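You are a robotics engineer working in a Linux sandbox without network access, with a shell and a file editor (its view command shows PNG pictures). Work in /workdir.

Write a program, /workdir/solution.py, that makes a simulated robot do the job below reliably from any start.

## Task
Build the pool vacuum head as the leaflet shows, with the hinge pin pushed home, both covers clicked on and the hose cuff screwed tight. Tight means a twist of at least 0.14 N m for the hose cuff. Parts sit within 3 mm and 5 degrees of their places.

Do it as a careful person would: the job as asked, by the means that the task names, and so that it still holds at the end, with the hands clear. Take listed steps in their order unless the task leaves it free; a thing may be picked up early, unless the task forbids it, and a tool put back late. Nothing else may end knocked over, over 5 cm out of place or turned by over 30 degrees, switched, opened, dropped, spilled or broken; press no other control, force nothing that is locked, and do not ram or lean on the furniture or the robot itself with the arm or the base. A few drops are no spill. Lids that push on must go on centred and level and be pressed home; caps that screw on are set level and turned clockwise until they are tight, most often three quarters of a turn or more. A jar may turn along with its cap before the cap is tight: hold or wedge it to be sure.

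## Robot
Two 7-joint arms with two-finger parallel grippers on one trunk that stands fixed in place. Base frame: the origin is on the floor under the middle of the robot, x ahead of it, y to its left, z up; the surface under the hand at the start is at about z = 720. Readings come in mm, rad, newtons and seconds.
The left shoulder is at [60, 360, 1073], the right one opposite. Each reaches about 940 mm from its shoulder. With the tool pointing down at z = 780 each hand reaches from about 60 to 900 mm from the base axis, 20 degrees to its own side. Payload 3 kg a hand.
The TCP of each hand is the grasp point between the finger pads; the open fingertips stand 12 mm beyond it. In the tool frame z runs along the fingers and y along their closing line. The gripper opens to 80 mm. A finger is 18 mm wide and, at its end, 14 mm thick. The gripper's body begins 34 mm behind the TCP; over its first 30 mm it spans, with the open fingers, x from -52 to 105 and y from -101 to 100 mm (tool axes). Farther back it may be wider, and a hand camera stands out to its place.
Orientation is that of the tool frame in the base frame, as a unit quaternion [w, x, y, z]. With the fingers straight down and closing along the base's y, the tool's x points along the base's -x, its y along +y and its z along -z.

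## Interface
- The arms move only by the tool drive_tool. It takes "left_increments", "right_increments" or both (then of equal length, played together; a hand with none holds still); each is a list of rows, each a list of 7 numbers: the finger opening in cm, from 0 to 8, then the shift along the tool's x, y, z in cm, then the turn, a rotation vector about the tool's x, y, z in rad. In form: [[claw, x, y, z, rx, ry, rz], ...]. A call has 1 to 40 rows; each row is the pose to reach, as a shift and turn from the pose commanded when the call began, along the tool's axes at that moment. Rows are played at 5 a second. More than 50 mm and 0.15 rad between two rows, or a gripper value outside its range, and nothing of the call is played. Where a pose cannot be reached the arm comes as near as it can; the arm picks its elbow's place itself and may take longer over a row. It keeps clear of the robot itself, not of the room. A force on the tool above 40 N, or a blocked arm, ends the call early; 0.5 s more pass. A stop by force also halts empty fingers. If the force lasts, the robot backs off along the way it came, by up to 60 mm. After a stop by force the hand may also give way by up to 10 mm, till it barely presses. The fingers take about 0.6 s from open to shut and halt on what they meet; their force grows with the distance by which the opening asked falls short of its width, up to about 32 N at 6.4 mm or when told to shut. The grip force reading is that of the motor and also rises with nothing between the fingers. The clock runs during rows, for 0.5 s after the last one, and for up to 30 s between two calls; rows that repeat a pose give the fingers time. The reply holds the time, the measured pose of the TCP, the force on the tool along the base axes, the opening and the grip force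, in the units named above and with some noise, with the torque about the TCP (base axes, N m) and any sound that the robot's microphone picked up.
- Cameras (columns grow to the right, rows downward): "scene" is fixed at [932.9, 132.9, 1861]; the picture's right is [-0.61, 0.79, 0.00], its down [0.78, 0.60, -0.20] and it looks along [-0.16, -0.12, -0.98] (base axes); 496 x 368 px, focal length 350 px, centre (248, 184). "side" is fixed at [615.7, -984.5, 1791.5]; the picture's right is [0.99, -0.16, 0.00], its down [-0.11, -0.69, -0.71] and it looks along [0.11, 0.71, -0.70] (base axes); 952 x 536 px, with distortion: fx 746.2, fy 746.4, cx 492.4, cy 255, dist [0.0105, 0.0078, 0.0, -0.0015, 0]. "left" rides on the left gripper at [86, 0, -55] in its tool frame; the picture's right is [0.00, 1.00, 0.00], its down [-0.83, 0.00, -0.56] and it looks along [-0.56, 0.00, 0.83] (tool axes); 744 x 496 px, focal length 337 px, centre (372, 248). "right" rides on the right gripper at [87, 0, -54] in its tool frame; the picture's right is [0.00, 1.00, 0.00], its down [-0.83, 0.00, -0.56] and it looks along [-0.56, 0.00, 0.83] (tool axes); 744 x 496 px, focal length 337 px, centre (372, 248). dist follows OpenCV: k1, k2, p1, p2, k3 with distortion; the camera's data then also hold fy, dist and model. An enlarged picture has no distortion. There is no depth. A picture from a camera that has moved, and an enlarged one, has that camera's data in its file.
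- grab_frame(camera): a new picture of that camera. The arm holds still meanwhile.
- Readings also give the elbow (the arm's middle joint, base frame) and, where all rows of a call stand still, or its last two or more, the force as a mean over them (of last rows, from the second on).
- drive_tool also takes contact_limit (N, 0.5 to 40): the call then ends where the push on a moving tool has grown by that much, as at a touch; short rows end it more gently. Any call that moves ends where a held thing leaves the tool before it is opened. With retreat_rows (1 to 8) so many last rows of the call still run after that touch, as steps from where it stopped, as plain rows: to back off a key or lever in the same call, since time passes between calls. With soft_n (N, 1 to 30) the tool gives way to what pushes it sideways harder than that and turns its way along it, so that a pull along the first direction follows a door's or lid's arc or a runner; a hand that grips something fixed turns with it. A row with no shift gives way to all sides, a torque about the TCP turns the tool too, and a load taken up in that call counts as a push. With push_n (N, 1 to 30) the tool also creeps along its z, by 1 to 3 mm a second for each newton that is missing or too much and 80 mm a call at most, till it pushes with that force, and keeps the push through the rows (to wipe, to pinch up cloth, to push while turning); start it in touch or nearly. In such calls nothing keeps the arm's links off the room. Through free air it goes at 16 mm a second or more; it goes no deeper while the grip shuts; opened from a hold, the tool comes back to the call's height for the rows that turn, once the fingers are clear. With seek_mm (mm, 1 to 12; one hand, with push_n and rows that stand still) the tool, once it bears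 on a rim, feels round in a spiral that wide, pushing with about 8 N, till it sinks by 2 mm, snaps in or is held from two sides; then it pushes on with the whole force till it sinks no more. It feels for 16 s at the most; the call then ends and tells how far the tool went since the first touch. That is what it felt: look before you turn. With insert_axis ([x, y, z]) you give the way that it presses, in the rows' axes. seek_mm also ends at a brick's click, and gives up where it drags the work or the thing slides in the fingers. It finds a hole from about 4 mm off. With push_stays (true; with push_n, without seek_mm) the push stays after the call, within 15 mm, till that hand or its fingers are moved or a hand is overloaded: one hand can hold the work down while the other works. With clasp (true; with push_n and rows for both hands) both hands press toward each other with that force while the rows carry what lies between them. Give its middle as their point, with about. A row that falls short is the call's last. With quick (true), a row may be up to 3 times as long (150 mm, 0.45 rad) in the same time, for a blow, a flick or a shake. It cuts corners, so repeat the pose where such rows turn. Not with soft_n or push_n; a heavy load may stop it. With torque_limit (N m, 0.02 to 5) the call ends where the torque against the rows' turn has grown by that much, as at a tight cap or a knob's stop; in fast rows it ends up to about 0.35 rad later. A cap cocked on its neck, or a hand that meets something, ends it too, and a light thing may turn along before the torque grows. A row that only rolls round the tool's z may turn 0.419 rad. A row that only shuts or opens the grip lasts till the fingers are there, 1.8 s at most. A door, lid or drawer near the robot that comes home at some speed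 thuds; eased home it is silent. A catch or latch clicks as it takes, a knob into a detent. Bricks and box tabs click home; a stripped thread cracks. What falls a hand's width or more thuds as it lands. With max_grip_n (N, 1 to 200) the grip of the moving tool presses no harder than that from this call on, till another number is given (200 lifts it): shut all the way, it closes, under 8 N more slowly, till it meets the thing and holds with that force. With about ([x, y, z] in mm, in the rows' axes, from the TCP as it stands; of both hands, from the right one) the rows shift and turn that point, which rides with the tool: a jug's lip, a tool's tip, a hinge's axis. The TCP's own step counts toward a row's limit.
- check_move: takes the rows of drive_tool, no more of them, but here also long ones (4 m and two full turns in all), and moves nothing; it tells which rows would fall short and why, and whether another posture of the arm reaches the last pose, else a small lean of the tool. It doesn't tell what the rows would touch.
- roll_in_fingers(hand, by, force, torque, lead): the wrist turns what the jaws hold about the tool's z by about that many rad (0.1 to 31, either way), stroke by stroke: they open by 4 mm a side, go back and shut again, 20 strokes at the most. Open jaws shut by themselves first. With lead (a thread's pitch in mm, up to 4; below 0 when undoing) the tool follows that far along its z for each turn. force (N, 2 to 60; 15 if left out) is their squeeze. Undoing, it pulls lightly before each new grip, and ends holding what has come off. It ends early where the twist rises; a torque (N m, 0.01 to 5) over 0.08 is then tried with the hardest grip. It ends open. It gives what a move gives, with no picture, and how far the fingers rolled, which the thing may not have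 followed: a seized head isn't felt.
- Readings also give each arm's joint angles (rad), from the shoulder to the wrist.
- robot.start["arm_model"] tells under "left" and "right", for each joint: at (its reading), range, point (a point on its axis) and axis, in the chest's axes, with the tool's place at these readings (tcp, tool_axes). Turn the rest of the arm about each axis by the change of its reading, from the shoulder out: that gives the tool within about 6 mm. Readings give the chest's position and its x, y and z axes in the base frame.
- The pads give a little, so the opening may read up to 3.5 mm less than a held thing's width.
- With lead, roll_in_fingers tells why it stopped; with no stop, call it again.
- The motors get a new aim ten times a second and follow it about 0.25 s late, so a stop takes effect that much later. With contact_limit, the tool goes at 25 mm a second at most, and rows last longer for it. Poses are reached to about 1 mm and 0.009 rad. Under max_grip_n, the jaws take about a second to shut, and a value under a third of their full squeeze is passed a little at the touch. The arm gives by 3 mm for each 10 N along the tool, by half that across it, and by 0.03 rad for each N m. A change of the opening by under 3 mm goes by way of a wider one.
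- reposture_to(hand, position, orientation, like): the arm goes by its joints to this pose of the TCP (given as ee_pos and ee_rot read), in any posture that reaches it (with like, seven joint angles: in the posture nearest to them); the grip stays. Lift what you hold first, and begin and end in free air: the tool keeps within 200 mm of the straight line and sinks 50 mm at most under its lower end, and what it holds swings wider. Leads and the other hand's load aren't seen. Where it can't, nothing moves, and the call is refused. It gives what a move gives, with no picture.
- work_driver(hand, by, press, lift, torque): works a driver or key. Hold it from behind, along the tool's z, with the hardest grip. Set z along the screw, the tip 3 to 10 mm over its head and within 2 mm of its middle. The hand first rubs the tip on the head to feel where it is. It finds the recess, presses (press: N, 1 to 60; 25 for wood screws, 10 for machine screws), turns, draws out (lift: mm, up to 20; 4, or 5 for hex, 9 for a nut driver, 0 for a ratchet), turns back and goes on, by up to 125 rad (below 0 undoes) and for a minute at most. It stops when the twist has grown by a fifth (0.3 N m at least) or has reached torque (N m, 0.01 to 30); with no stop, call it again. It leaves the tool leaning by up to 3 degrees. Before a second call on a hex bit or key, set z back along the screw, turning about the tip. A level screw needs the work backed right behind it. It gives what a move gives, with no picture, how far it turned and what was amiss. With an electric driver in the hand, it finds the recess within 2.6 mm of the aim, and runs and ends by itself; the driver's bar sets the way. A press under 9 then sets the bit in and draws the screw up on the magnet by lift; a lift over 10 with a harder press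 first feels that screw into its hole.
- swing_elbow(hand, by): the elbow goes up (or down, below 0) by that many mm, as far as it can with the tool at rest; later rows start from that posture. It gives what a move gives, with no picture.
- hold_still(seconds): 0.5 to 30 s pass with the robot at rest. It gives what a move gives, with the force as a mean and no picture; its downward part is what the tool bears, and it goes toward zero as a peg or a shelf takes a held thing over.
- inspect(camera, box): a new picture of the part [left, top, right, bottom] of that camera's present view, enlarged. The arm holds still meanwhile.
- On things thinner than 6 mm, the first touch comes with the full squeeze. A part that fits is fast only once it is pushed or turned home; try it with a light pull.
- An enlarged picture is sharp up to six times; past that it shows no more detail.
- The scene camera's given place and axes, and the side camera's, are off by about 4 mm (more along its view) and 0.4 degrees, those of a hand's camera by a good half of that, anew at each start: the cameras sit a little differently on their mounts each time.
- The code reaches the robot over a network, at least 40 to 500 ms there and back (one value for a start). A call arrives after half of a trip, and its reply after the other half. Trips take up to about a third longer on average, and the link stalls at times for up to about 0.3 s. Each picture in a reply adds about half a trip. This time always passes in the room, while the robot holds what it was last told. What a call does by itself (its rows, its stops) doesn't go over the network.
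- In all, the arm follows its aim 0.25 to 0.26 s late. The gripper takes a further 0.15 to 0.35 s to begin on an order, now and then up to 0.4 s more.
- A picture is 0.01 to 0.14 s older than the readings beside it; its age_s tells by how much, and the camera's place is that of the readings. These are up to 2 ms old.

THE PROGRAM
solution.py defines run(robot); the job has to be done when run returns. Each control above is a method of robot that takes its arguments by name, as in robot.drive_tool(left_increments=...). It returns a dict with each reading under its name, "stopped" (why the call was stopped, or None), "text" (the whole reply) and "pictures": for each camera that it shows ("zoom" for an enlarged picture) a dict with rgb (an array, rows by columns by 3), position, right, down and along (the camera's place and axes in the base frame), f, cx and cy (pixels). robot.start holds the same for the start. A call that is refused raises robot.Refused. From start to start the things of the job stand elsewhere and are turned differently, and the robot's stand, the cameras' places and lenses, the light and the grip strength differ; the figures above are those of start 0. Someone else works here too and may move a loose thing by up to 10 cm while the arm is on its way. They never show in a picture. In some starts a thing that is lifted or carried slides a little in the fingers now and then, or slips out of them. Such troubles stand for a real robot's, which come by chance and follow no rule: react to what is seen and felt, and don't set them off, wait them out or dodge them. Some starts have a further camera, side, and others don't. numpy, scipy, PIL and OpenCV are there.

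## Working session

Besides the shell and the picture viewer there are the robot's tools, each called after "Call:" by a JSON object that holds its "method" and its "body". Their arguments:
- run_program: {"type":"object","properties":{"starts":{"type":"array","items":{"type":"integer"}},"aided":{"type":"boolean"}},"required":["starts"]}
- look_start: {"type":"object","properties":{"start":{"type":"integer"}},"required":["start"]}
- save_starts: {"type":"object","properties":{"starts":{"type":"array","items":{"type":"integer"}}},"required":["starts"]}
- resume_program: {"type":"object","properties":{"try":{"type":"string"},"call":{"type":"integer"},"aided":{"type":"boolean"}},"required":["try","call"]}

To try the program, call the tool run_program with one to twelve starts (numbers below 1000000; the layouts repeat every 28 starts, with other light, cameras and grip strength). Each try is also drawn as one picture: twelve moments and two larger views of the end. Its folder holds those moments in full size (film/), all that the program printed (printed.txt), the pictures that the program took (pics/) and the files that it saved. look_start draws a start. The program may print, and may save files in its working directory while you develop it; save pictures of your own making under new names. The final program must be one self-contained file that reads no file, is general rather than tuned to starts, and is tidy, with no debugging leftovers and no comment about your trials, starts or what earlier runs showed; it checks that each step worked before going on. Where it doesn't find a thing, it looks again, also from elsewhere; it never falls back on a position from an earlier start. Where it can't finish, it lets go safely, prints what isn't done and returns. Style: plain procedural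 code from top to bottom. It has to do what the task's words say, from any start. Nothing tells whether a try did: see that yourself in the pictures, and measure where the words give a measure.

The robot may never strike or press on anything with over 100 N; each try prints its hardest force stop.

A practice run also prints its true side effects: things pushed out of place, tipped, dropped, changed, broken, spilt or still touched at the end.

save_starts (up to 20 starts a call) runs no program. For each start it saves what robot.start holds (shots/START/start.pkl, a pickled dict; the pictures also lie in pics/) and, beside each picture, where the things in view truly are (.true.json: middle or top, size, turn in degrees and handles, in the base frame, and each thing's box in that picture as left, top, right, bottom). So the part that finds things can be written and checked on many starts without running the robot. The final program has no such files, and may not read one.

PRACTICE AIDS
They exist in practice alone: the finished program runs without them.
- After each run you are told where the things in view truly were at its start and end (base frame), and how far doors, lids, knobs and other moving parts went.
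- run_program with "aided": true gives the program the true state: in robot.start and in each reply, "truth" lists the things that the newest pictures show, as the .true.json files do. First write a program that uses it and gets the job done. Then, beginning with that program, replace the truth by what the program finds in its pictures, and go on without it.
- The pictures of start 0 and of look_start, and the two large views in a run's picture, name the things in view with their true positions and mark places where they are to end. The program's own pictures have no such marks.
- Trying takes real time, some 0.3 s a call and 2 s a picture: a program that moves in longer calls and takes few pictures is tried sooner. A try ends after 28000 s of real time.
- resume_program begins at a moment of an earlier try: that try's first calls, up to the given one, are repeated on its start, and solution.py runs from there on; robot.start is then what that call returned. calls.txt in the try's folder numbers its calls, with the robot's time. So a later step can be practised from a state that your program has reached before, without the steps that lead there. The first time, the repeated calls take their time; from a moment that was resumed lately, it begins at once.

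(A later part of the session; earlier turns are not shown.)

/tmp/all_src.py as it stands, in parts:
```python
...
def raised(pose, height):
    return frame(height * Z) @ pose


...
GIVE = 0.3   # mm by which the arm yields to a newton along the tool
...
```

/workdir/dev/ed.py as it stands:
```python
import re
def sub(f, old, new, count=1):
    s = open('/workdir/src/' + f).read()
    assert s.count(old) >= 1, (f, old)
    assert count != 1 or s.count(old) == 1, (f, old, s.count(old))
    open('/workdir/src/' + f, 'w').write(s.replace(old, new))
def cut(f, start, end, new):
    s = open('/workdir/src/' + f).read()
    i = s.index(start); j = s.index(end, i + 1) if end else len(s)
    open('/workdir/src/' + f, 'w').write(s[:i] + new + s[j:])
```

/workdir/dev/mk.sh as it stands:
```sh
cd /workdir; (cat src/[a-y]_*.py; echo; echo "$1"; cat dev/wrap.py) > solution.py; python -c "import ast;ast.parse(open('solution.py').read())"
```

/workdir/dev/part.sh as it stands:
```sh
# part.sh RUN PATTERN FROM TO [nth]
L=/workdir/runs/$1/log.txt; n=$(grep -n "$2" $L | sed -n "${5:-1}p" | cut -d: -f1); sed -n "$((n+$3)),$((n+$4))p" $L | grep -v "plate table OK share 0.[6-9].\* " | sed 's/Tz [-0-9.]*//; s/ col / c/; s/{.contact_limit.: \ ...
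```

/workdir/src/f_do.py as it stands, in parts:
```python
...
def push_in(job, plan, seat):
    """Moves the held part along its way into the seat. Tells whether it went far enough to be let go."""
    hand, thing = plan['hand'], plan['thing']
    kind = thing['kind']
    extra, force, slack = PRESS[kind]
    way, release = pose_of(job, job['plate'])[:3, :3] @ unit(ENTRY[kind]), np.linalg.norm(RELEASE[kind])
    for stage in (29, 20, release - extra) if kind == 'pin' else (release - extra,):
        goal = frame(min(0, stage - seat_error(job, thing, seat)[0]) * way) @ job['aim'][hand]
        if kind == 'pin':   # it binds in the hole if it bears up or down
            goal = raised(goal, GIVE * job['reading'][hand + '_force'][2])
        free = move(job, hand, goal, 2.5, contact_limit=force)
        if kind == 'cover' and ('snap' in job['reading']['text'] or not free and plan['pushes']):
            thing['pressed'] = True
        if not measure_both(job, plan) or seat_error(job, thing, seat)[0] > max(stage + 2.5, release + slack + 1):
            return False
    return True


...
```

```bash
cd /workdir; n=$(grep -n "install ('pin'" runs/031_start2008/log.txt | head -1 | cut -d: -f1); m=$(grep -n "install ('wheel'" runs/031_start2008/log.txt | head -1 | cut -d: -f1); sed -n "$n,${m}p" runs/031_start2008/log.txt | grep -v "plate table OK share 0.[6-9].\* \|^ *[<>] \(grasp\|line_up\|leave\)\|install None" | sed 's/Tz [-0-9.]*//; s/ col / c/; s/{.contact_limit.: \([0-9]*\)}/L\1/; s/^ *//; s/  */ /g' | cut -c1-130 | sed -n 12,200p
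```

```text
c67 t150 r 5 [624.1, -252.7, 749.0] gap 19.5 F [0.1, -0.5, -0.6] 
c68 t154 r 13 [733.2, -28.4, 787.3] gap 19.5 F [0.2, -0.9, -0.4] 
p[24] pin right OK share 0.83* c0.90 moved [-0.3 0.2 0.2 -0.2 -0. 0.3] 
c70 t156 r 3 [735.4, -27.7, 768.5] gap 19.5 F [0.2, -0.1, 0.8] L4 
p[25] pin right OK share 0.83* c0.90 moved [-0.2 0. 0.2 0. -0. 0.1] 
c72 t158 r 3 [735.2, -29.0, 769.5] gap 19.5 F [-0.3, 0.8, 0.3] L4 
> push_in 
c73 t160 r 7 [739.4, -18.8, 770.4] gap 19.5 F [-0.1, 0.1, -0.8] L5 
p[26] pin right OK share 0.85* c0.94 moved [-0.2 0.2 0.3 -0.1 0. 0.1] 
c75 t163 r 6 [742.9, -9.7, 770.6] gap 19.5 F [-0.6, 0.3, -3.0] L5 
p[27] pin right OK share 0.79*/0.80/0.82 c0.95 moved [-0.1 0.2 0.3 -0.1 0. 0. ] 
< push_in False
c77 t165 r 5 [734.9, -29.3, 770.9] gap 19.5 F [0.9, -0.9, -2.7] 
p[28] plate table OK share 0.25/0.82* c0.97 moved [ -1. -15.6 -0. 0. 0. 0.4] 
p[28] pin right OK share 0.86* c0.90 moved [-0.1 0.2 0.3 -0.1 0. 0.1] 
c79 t168 r 3 [730.7, -38.7, 770.4] gap 19.5 F [-0.7, 0.4, 0.0] L4 
p[29] pin right OK share 0.85* c0.94 moved [-0.2 0. 0.2 -0. 0. -0. ] 
c81 t170 r 3 [732.0, -39.4, 770.5] gap 19.5 F [0.0, 0.0, 0.1] L4 
> push_in 
c82 t172 r 7 [736.2, -28.8, 770.1] gap 19.5 F [-0.1, 0.3, 0.4] L5 
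p[30] pin right OK share 0.84* c0.90 moved [-0.2 0.2 0.3 -0.1 0. 0.1] 
c84 t174 r 6 [739.5, -20.5, 770.7] gap 19.5 F [-0.4, 0.4, -0.3] L5 
p[31] pin right OK share 0.85* c0.94 moved [-0.1 0.2 0.3 -0.1 0. 0. ] 
c86 t178 r 11 [746.5, -1.3, 770.7] gap 19.5 F [-0.1, 0.0, -2.4] L5 
p[32] plate table OK share 0.35/0.79* c0.95 moved [ 0.8 11. -0. -0. 0. -0.4] 
p[32] pin right OK share 0.84* c0.97 moved [-0.1 0.2 0.3 -0.1 0. 0. ] 
< push_in True
< put_in True
c88 t180 r 4 [746.7, -1.0, 771.2] gap 27.4 F [-0.3, -0.9, -0.3] 
c89 t182 r 6 [744.2, 1.0, 815.3] gap 27.4 F [-0.4, 0.1, 0.2] 
c90 t184 r 3 [745.1, 0.9, 819.5] gap 70.1 F [-0.2, 0.4, 0.1] 
p[33] pin plate OK share 0.17/0.59* c0.85 moved [-0.6 -3. -0.1 0. 0. -0.1] place [ -0.3 -32.5 47. ] 
> install ('pin', (0, -19, 46.2), 3, 'real 357 s')
> shift_plate 
< shift_plate False
plan pin [751.4 12. 767.3] right cost 2.9 grip [ 0. -12. -5. 0. 0. -90.]
c92 t187 r 4 [747.0, -5.5, 872.0] gap 34.2 F [0.7, 0.0, 0.3] 
p[34] pin plate OK share 0.61*/0.60 c0.84 moved [ 0. 0.2 -0. 0. -0. 0. ] place [ -0.3 -32.3 47. ] 
c94 t189 r 4 [747.3, -4.9, 799.4] gap 34.2 F [-0.4, -0.7, -0.1] 
p[35] pin plate OK share 0.61*/0.66 c0.85 moved [ 0. -0.8 -0. 0. 0. 0. ] place [ -0.3 -33.2 47. ] 
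c96 t191 r 3 [744.5, -5.1, 799.2] gap 34.2 F [0.4, 0.0, 0.1] 
c97 t193 r 3 [743.0, -4.2, 771.2] gap 34.2 F [0.2, -0.2, 0.4] L5 
c98 t195 r 4 [743.0, -4.2, 771.4] gap 19.3 F [0.7, 0.1, 0.6] 
> put_in 
c99 t196 r 3 [745.1, -5.4, 771.6] gap 19.3 F [-1.3, 0.4, -0.2] L4 
> push_in 
c100 t197 r 3 [746.1, -5.4, 771.7] gap 19.3 F [-0.3, 0.5, -0.4] L5 
p[36] pin right OK share 0.55*/0.64/0.64 c0.84 moved [-0.1 -0.5 -0.6 0.2 -0. -0.1] 
c102 t199 r 3 [746.1, -5.4, 771.5] gap 19.3 F [0.0, 0.2, 1.5] L5 
p[37] pin right OK share 0.58/0.67/0.72* c0.85 moved [-0.1 -0.6 -1.6 -1.6 0. -0. ] 
c104 t202 r 9 [748.0, -3.3, 771.3] gap 19.3 F [-0.3, 0.5, 2.8] L5 STOP the force on the tool changed by as muc 
p[38] pin right OK share 0.70*/0.71/0.71 c0.85 moved [-0. -0. -0. -0. 0. 0.] 
< push_in True
< put_in True
c106 t204 r 4 [748.3, -4.1, 770.3] gap 27.2 F [-0.2, -0.6, -0.1] 
c107 t206 r 6 [747.1, -3.0, 816.3] gap 27.2 F [0.3, 0.8, 0.7] 
c108 t208 r 3 [746.8, -3.5, 821.1] gap 69.7 F [0.2, 0.1, -0.8] 
p[39] pin plate OK share 0.68*/0.69 c0.90 moved [ 0. 0.9 0. -0. 0. 0. ] place [ 0.1 -32.6 45.2] 
> install ('pin', (0, -19, 46.2), 6, 'real 401 s')
> shift_plate 
< shift_plate False
plan pin [754.8 13.4 765.2] right cost 3.1 grip [ 0. -12. -5. 0. 0. -90.]
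c110 t212 r 4 [748.6, -2.3, 868.4] gap 34.5 F [-0.6, 0.9, 0.0] 
p[40] pin plate OK share 0.64*/0.60 c0.85 moved [ 0. 0.6 0. -0. -0. 0. ] place [ 0.1 -32. 45.2] 
c112 t214 r 4 [749.1, -4.2, 800.1] gap 34.5 F [0.3, -0.9, 0.2] 
p[41] pin plate OK share 0.73*/0.76 c0.91 moved [-0. -0.4 -0. 0. -0. -0. ] place [ 0.1 -32.3 45.2] 
c114 t216 r 3 [748.0, -2.2, 798.0] gap 34.5 F [-0.8, -0.3, 0.4] 
c115 t218 r 3 [750.0, -1.5, 768.4] gap 34.5 F [-0.9, 0.4, -0.5] L5 
c116 t220 r 4 [750.0, -1.5, 768.3] gap 19.5 F [0.1, -0.1, -0.2] 
> put_in 
c117 t222 r 3 [748.7, -1.1, 769.6] gap 19.5 F [-0.8, -0.1, -0.2] L4 
> push_in 
c118 t224 r 3 [748.6, -0.4, 769.1] gap 19.5 F [0.7, 0.2, -0.2] L5 
p[42] pin right OK share 0.62*/0.66/0.69 c0.83 moved [-0.2 -0.5 -0.6 0.2 -0. -0. ] 
c120 t226 r 3 [748.5, -1.2, 768.3] gap 19.5 F [0.7, 0.0, 0.8] L5 
p[43] pin right OK share 0.62*/0.60/0.68 c0.81 moved [-0.1 -0.5 -0.6 0.2 0. 0. ] 
c122 t229 r 8 [752.9, 11.6, 769.4] gap 19.5 F [1.0, -0.2, -0.4] L5 
p[44] plate table OK share 0.20/0.78* c0.89 moved [ 0.2 12.9 1. -0.4 0.1 -0.4] 
p[44] pin right OK share 0.60*/0.60/0.66 c0.84 moved [-0.1 -0.5 -0.6 0.2 0. 0. ] 
< push_in True
< put_in True
c124 t233 r 4 [752.9, 11.5, 769.2] gap 27.5 F [0.4, 0.5, -0.3] 
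c125 t235 r 6 [753.5, 12.2, 814.4] gap 27.5 F [0.5, -0.2, 0.0] 
c126 t237 r 3 [752.4, 11.5, 819.6] gap 69.8 F [0.1, 0.3, 0.0] 
p[45] pin plate OK share 0.72*/0.69 c0.93 moved [ 0.1 0.9 0. -0. 0. 0. ] place [ 0.5 -30.7 44.6] 
> install ('pin', (0, -19, 46.2), 9, 'real 440 s')
> shift_plate 
< shift_plate False
plan pin [759.1 26.9 765.7] right cost 4.8 grip [ 0. -12. -5. 0. 0. -90.]
c128 t240 r 4 [749.7, 10.2, 868.6] gap 34.8 F [-0.1, -0.2, -0.6] 
p[46] pin plate OK share 0.65*/0.62 c0.92 moved [0. 0.6 0. 0. 0. 0. ] place [ 0.6 -30.1 44.6] 
c130 t242 r 4 [753.9, 11.8, 797.7] gap 34.8 F [0.4, -0.7, 0.0] 
p[47] pin plate OK share 0.70*/0.66 c0.95 moved [ 0. 0. 0. -0. 0. 0.] place [ 0.6 -30.1 44.6] 
c132 t245 r 3 [753.9, 11.9, 797.1] gap 34.8 F [-0.9, 0.8, -0.5] 
c133 t247 r 3 [753.1, 10.9, 770.5] gap 34.8 F [0.3, 0.4, 0.3] L5 
c134 t248 r 4 [753.1, 10.9, 770.5] gap 19.5 F [-1.1, 0.2, -0.8] 
> put_in 
c135 t250 r 3 [752.1, 11.3, 771.4] gap 19.5 F [-0.3, 0.2, -0.4] L4 
> push_in 
c136 t251 r 3 [752.9, 11.0, 771.2] gap 19.5 F [-0.8, 0.2, -0.1] L5 
p[48] pin right OK share 0.63/0.63/0.78* c0.88 moved [-0.1 -0.3 0.8 3.1 -0. 0. ] 
c138 t253 r 3 [752.9, 11.0, 771.2] gap 19.5 F [-1.0, 0.5, -0.5] L5 
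p[49] pin right OK share 0.65/0.65/0.78* c0.87 moved [-0.1 -0.2 0.8 3.3 0. 0. ] 
c140 t256 r 7 [757.5, 20.9, 771.4] gap 19.3 F [-1.1, -0.6, -0.7] L5 
p[50] pin right OK share 0.67/0.67/0.89* c0.91 moved [-0.2 -0.7 0.9 2.8 0. -0. ] 
< push_in True
< put_in True
c142 t259 r 4 [757.5, 20.9, 771.5] gap 27.3 F [0.6, 0.2, 0.9] 
c143 t261 r 6 [757.2, 22.0, 816.8] gap 27.3 F [-0.2, -0.2, -0.6] 
c144 t262 r 3 [757.2, 22.1, 822.0] gap 70.3 F [0.5, 0.0, -0.2] 
p[51] pin plate OK share 0.59*/0.67 c0.91 moved [-0.1 0. 0. 0. -0. -0. ] place [ 0.6 -20.3 45.9] 
> install ('pin', (0, -19, 46.2), 12, 'real 481 s')
> shift_plate 
plan plate [769.1 51.8 754.1] left cost 1.5 grip [ 0.5 -10.6 -49.2 0. -10. 0. ]
c146 t268 r 19 [450.4, -419.3, 998.3] gap 70.3 F [0.4, 0.5, 1.2] 
c147 t272 l 17 [764.9, 42.1, 872.3] gap 78.9 F [0.1, -0.1, 0.0] 
c149 t274 l 4 [764.0, 38.3, 800.2] gap 78.9 F [0.7, -0.2, 0.1] 
c151 t276 l 3 [764.9, 39.4, 799.3] gap 78.9 F [0.9, 1.1, -0.4] 
c152 t279 l 3 [764.4, 40.1, 768.7] gap 78.9 F [0.4, 0.0, -0.4] L5 
c153 t285 l 4 [764.4, 40.1, 769.1] gap 64.3 F [0.0, -0.2, -0.4] 
c154 t292 l 24 [675.6, -19.7, 770.9] gap 64.2 F [-0.5, 0.8, -3.9] L12 
c155 t294 l 10 [657.2, -20.0, 769.1] gap 64.1 F [1.1, -0.3, 0.6] L12 
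c156 t296 l 4 [656.9, -20.1, 769.1] gap 78.8 F [0.1, -0.3, 0.1] 
c157 t298 l 6 [657.0, -20.3, 813.7] gap 78.8 F [-0.9, 0.8, 0.3] 
< shift_plate True
> install ('wheel', (55, 100, 22.6), 0, 'real 523 s')
```

```bash
cd /workdir; cat > dev/steps.py <<'EOF'
import glob,re,sys,collections
for f in sorted(sum([glob.glob('/workdir/runs/%s*/log.txt'%a) for a in sys.argv[1:]],[])):
    c=collections.Counter(); p=collections.Counter(); k=None; short=[]
    for l in open(f):
        m=re.search(r"> install \('(\w+)'",l)
        if m: k=m.group(1); c[k]+=1
        if '< push_in False' in l: p[k]+=1
        m=re.search(r'pin plate OK.*place \[(.*?)\]',l)
        if m and k=='pin' and c[k]==1: short.append(round(-19-float(m.group(1).split()[1]),1))
    base=dict(handle=1,pin=2,wheel=4,weight=4,cover=2,cuff=1)
    print(f[14:-8],'extra',{k:c[k]-base[k] for k in base if c[k]!=base[k]},'failed pushes',dict(p),'pin short',short)
EOF
python dev/steps.py 028 029 030 031
```

```text
028_start1008 extra {'pin': 5, 'weight': 8, 'cover': -2, 'cuff': -1} failed pushes {} pin short [17.2]
028_start1009 extra {'handle': 2, 'pin': 1, 'cover': 1} failed pushes {'weight': 1, 'cuff': 1} pin short [0.6]
028_start1018 extra {'handle': 1, 'weight': 1} failed pushes {'weight': 2} pin short [0.2]
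028_start1024 extra {'wheel': 2, 'weight': 1, 'cover': 1, 'cuff': 3} failed pushes {} pin short [0.4]
028_start1028 extra {} failed pushes {'weight': 1} pin short [-0.1]
028_start1029 extra {'cover': 1} failed pushes {} pin short [0.1]
028_start1030 extra {} failed pushes {} pin short [0.6]
028_start1031 extra {} failed pushes {'pin': 1, 'weight': 1} pin short [1.6]
028_start1032 extra {'cover': 1} failed pushes {} pin short [0.6]
028_start1033 extra {'pin': 3} failed pushes {'handle': 1, 'weight': 1} pin short []
028_start1034 extra {'pin': 1, 'wheel': 2} failed pushes {} pin short [9.8]
028_start1035 extra {} failed pushes {'weight': 1} pin short [-0.2]
029_start1008 extra {'handle': -1, 'pin': -2, 'wheel': -4, 'cover': -2, 'cuff': -1} failed pushes {'weight': 2} pin short []
030_start1008 extra {'handle': 7, 'weight': 1} failed pushes {'weight': 1} pin short [1.6]
030_start2 extra {'handle': 1, 'weight': 1, 'cover': 1} failed pushes {'cuff': 1} pin short [0.4]
030_start3 extra {'pin': 3, 'cuff': 11} failed pushes {'weight': 1} pin short [14.8]
030_start5 extra {'pin': -1, 'wheel': -4, 'weight': -4, 'cover': -2, 'cuff': -1} failed pushes {} pin short []
030_start6 extra {'pin': 10, 'wheel': -4, 'weight': -4, 'cover': -2, 'cuff': -1} failed pushes {} pin short [4.5]
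030_start7 extra {'handle': 3, 'weight': 1, 'cover': -1, 'cuff': -1} failed pushes {'wheel': 2, 'weight': 1} pin short [0.4]
031_start2000 extra {} failed pushes {'weight': 1} pin short [0.2]
031_start2001 extra {} failed pushes {} pin short [0.5]
031_start2002 extra {'cover': 1} failed pushes {'handle': 1} pin short [0.1]
031_start2003 extra {} failed pushes {'weight': 1, 'cover': 1, 'cuff': 2} pin short [1.4]
031_start2004 extra {'wheel': 1} failed pushes {} pin short [0.9]
031_start2005 extra {'wheel': -1, 'weight': -4, 'cover': -2, 'cuff': -1} failed pushes {} pin short [0.3]
031_start2006 extra {} failed pushes {} pin short [3.9]
031_start2007 extra {'weight': 1, 'cuff': 5} failed pushes {} pin short [-0.1]
031_start2008 extra {'pin': 3} failed pushes {'pin': 1, 'weight': 1} pin short [13.5]
031_start2009 extra {'weight': 1, 'cover': 1} failed pushes {'weight': 1} pin short [0.6]
031_start2010 extra {'weight': 3, 'cuff': 1} failed pushes {'weight': 5} pin short [4.9]
031_start2011 extra {'handle': 5, 'weight': 1} failed pushes {'weight': 1, 'cuff': 3} pin short [1.5]
```

```bash
cd /workdir; cat > dev/pinf.py <<'EOF'
import glob,re,sys
for f in sorted(sum([glob.glob('/workdir/runs/%s*/log.txt'%a) for a in sys.argv[1:]],[])):
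    L=open(f).read().split('\n'); on=False; out=[]; inside=False
    for l in L:
        if "> install ('pin'" in l: on=True
        if not on: continue
        if '> push_in' in l: inside=True; out.append('|')
        if '< push_in' in l: inside=False
        if inside and (m:=re.search(r'F \[(.*?)\]',l)): out.append('%5.1f'%float(m.group(1).split(',')[2])+('S' if 'STOP' in l else ''))
        if inside and (m:=re.search(r'plate table OK.*moved \[(.*?)\]',l)) and abs(float(m.group(1).split()[1]))>1.5: out.append('(slid %s)'%m.group(1).split()[1])
        if m:=re.search(r'pin plate OK.*place \[(.*?)\]',l): out.append('short %.1f'%(-19-float(m.group(1).split()[1]))); break
        if '< install' in l: break
    print(f[14:-8],' '.join(out))
EOF
python dev/pinf.py 028 030 031
```

```text
028_start1008 |  -1.4  -3.4 (slid 2.3)  -2.7 (slid 15.3) short 17.2
028_start1009 |   0.3   0.0  -0.1 short 0.6
028_start1018 |   0.6   2.4   1.1 short 0.2
028_start1024 |  -0.5   0.0  -0.3 short 0.4
028_start1028 |   0.9   0.1  -0.5 short -0.1
028_start1029 |  -0.3  -0.9  -0.6 short 0.1
028_start1030 |   1.4  -1.0   0.5 short 0.6
028_start1031 |  -0.8  -1.8 (slid 5.) |  -1.0  -0.8  -2.2 (slid 1.8) short 1.6
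028_start1032 |   0.7  -0.7   0.4 short 0.6
028_start1033 
028_start1034 |  -0.6   0.0   0.8S short 9.8
028_start1035 |  -0.6   1.3   0.2 short -0.2
030_start1008 |  -0.4   0.4  -1.5 short 1.6
030_start2 |   2.1   0.7   0.4 short 0.4
030_start3 short 14.8
030_start5 
030_start6 short 4.5
030_start7 |  -0.2  -0.1  -0.2 short 0.4
031_start2000 |   1.9   1.2   0.7 short 0.2
031_start2001 |   1.4   0.6   0.2 short 0.5
031_start2002 |   1.1  -0.5  -0.3 short 0.1
031_start2003 |   1.1  -0.2   0.7S (slid 1.7) short 1.4
031_start2004 |  -2.1   0.2 (slid 3.2)  -0.2 short 0.9
031_start2005 |   0.6   0.3   0.4 short 0.3
031_start2006 |  -0.5   0.3  -1.0 (slid 4.9) short 3.9
031_start2007 |  -0.7  -0.5   2.2 short -0.1
031_start2008 |  -0.8  -3.0 (slid 4.3) |   0.4  -0.3  -2.4 (slid 11.) short 13.5
031_start2009 |  -0.1  -0.1   0.0 short 0.6
031_start2010 |   0.1  -0.4  -0.6 (slid 4.7) short 4.9
031_start2011 |  -0.5  -0.1  -1.0 short 1.5
```

```bash
cd /workdir; cat > /tmp/e.py <<'EOF'
exec(open('/workdir/dev/ed.py').read())
sub('f_do.py', """        if kind == 'pin':   # it binds in the hole if it bears up or down
            goal = raised(goal, GIVE * job['reading'][hand + '_force'][2])
""", """        if kind == 'pin':   # it has to bear down a little, or it lifts the plate and drags it along
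            goal = raised(goal, GIVE * (job['reading'][hand + '_force'][2] - 1.5))
""")
EOF
python /tmp/e.py; for s in 2000 2003 2009; do echo == $s; W=150 sh dev/part.sh 031_start$s "push_in False" -11 9 | grep -v "^[<>]"; done
```

```text
== 2000
p[78] weight left OK share 0.81* c0.99 moved [ 0.1 -1.   0.  -0.   0.1  0.1]  
c237 t471 l 3 [654.6, 133.5, 763.0] gap 19.7 F [-0.9, 0.5, -1.2]  L4  
p[79] weight left OK share 0.87* c0.99 moved [ 0.1 -1.   0.1  0.   0.   0.1]  
c239 t473 l 3 [655.5, 133.9, 762.4] gap 19.7 F [-0.5, -0.1, -1.1]  L4  
c240 t475 l 5 [655.7, 132.4, 759.8] gap 19.7 F [-0.1, 0.8, -1.4]  L4 STOP  the force on the tool changed by as muc 
p[80] weight left OK share 0.90* c1.00 moved [ 0.1 -1.   0.2  0.   0.   0. ]  
c242 t477 l 3 [655.6, 133.8, 763.4] gap 19.7 F [-0.7, -0.2, -1.0]    
p[81] weight left OK share 0.87* c0.99 moved [ 0.1 -1.   0.1  0.   0.   0. ]  
c244 t479 l 3 [655.7, 132.8, 762.7] gap 19.7 F [-1.0, 0.6, -2.0]  L4  
c245 t481 l 5 [655.0, 131.9, 755.3] gap 19.7 F [0.1, 0.6, -2.4]  L4  
== 2003
p[59] weight left OK share 0.94* c0.99 moved [ 0.2 -0.7  0.2  0.   0.1  0. ]  
c180 t344 l 3 [664.9, -142.0, 761.4] gap 19.5 F [0.4, 0.4, -1.4]  L4  
p[60] weight left OK share 0.95* c0.99 moved [ 0.2 -0.7  0.3  0.   0.1  0.2]  
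c182 t346 l 3 [666.0, -142.2, 760.8] gap 19.5 F [0.0, 0.4, -2.0]  L4  
c183 t348 l 5 [667.6, -142.8, 758.5] gap 19.5 F [0.1, 0.0, 0.7]  L4 STOP  the force on the tool changed by as muc 
p[61] weight left OK share 0.94* c1.00 moved [ 0.2 -0.7  0.3  0.   0.1  0.2]  
c185 t350 l 3 [664.7, -141.9, 761.1] gap 19.5 F [0.4, 0.3, -1.5]    
p[62] weight left OK share 0.90* c1.00 moved [ 0.2 -0.7  0.3  0.   0.   0.2]  
c187 t352 l 3 [664.5, -142.8, 760.5] gap 19.5 F [0.4, -0.4, -0.8]  L4  
c188 t353 l 5 [664.0, -142.8, 754.5] gap 19.5 F [0.7, -0.6, -1.1]  L4  
== 2009
p[59] weight left OK share 0.75*/0.76/0.75 c0.98 moved [-0.2  0.4 -0.2  0.  -0.1 -0.5]  
c181 t388 l 3 [659.6, -141.2, 764.7] gap 19.4 F [-1.0, -0.4, -1.4]  L4  
p[60] weight left OK share 0.73/0.81/0.83* c0.94 moved [-0.7  0.4 -0.3  0.  -1.1 -0.8]  
c183 t390 l 3 [659.8, -140.8, 764.8] gap 19.4 F [-0.1, -0.1, -2.5]  L4  
c184 t392 l 6 [661.6, -141.6, 764.5] gap 19.4 F [-0.3, 0.7, 0.3]  L4 STOP  the force on the tool changed by as muc 
p[61] weight left OK share 0.65/0.76*/0.84 c0.96 moved [ 0.1  0.9 -1.8 -0.1  0.1  0.2]  
c186 t394 l 3 [658.2, -140.3, 764.2] gap 19.4 F [0.2, -2.1, -0.4]    
p[62] weight left OK share 0.78/0.70/0.89* c0.92 moved [-0.1 -0.4  1.6  0.4 -4.  -1. ]  
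c188 t397 l 3 [658.5, -140.4, 765.2] gap 19.4 F [0.3, -0.9, 0.4]  L4 STOP  the force on the tool changed by as muc 
```

```bash
cd /workdir; sh dev/mk.sh
```

```text
(no output)
```

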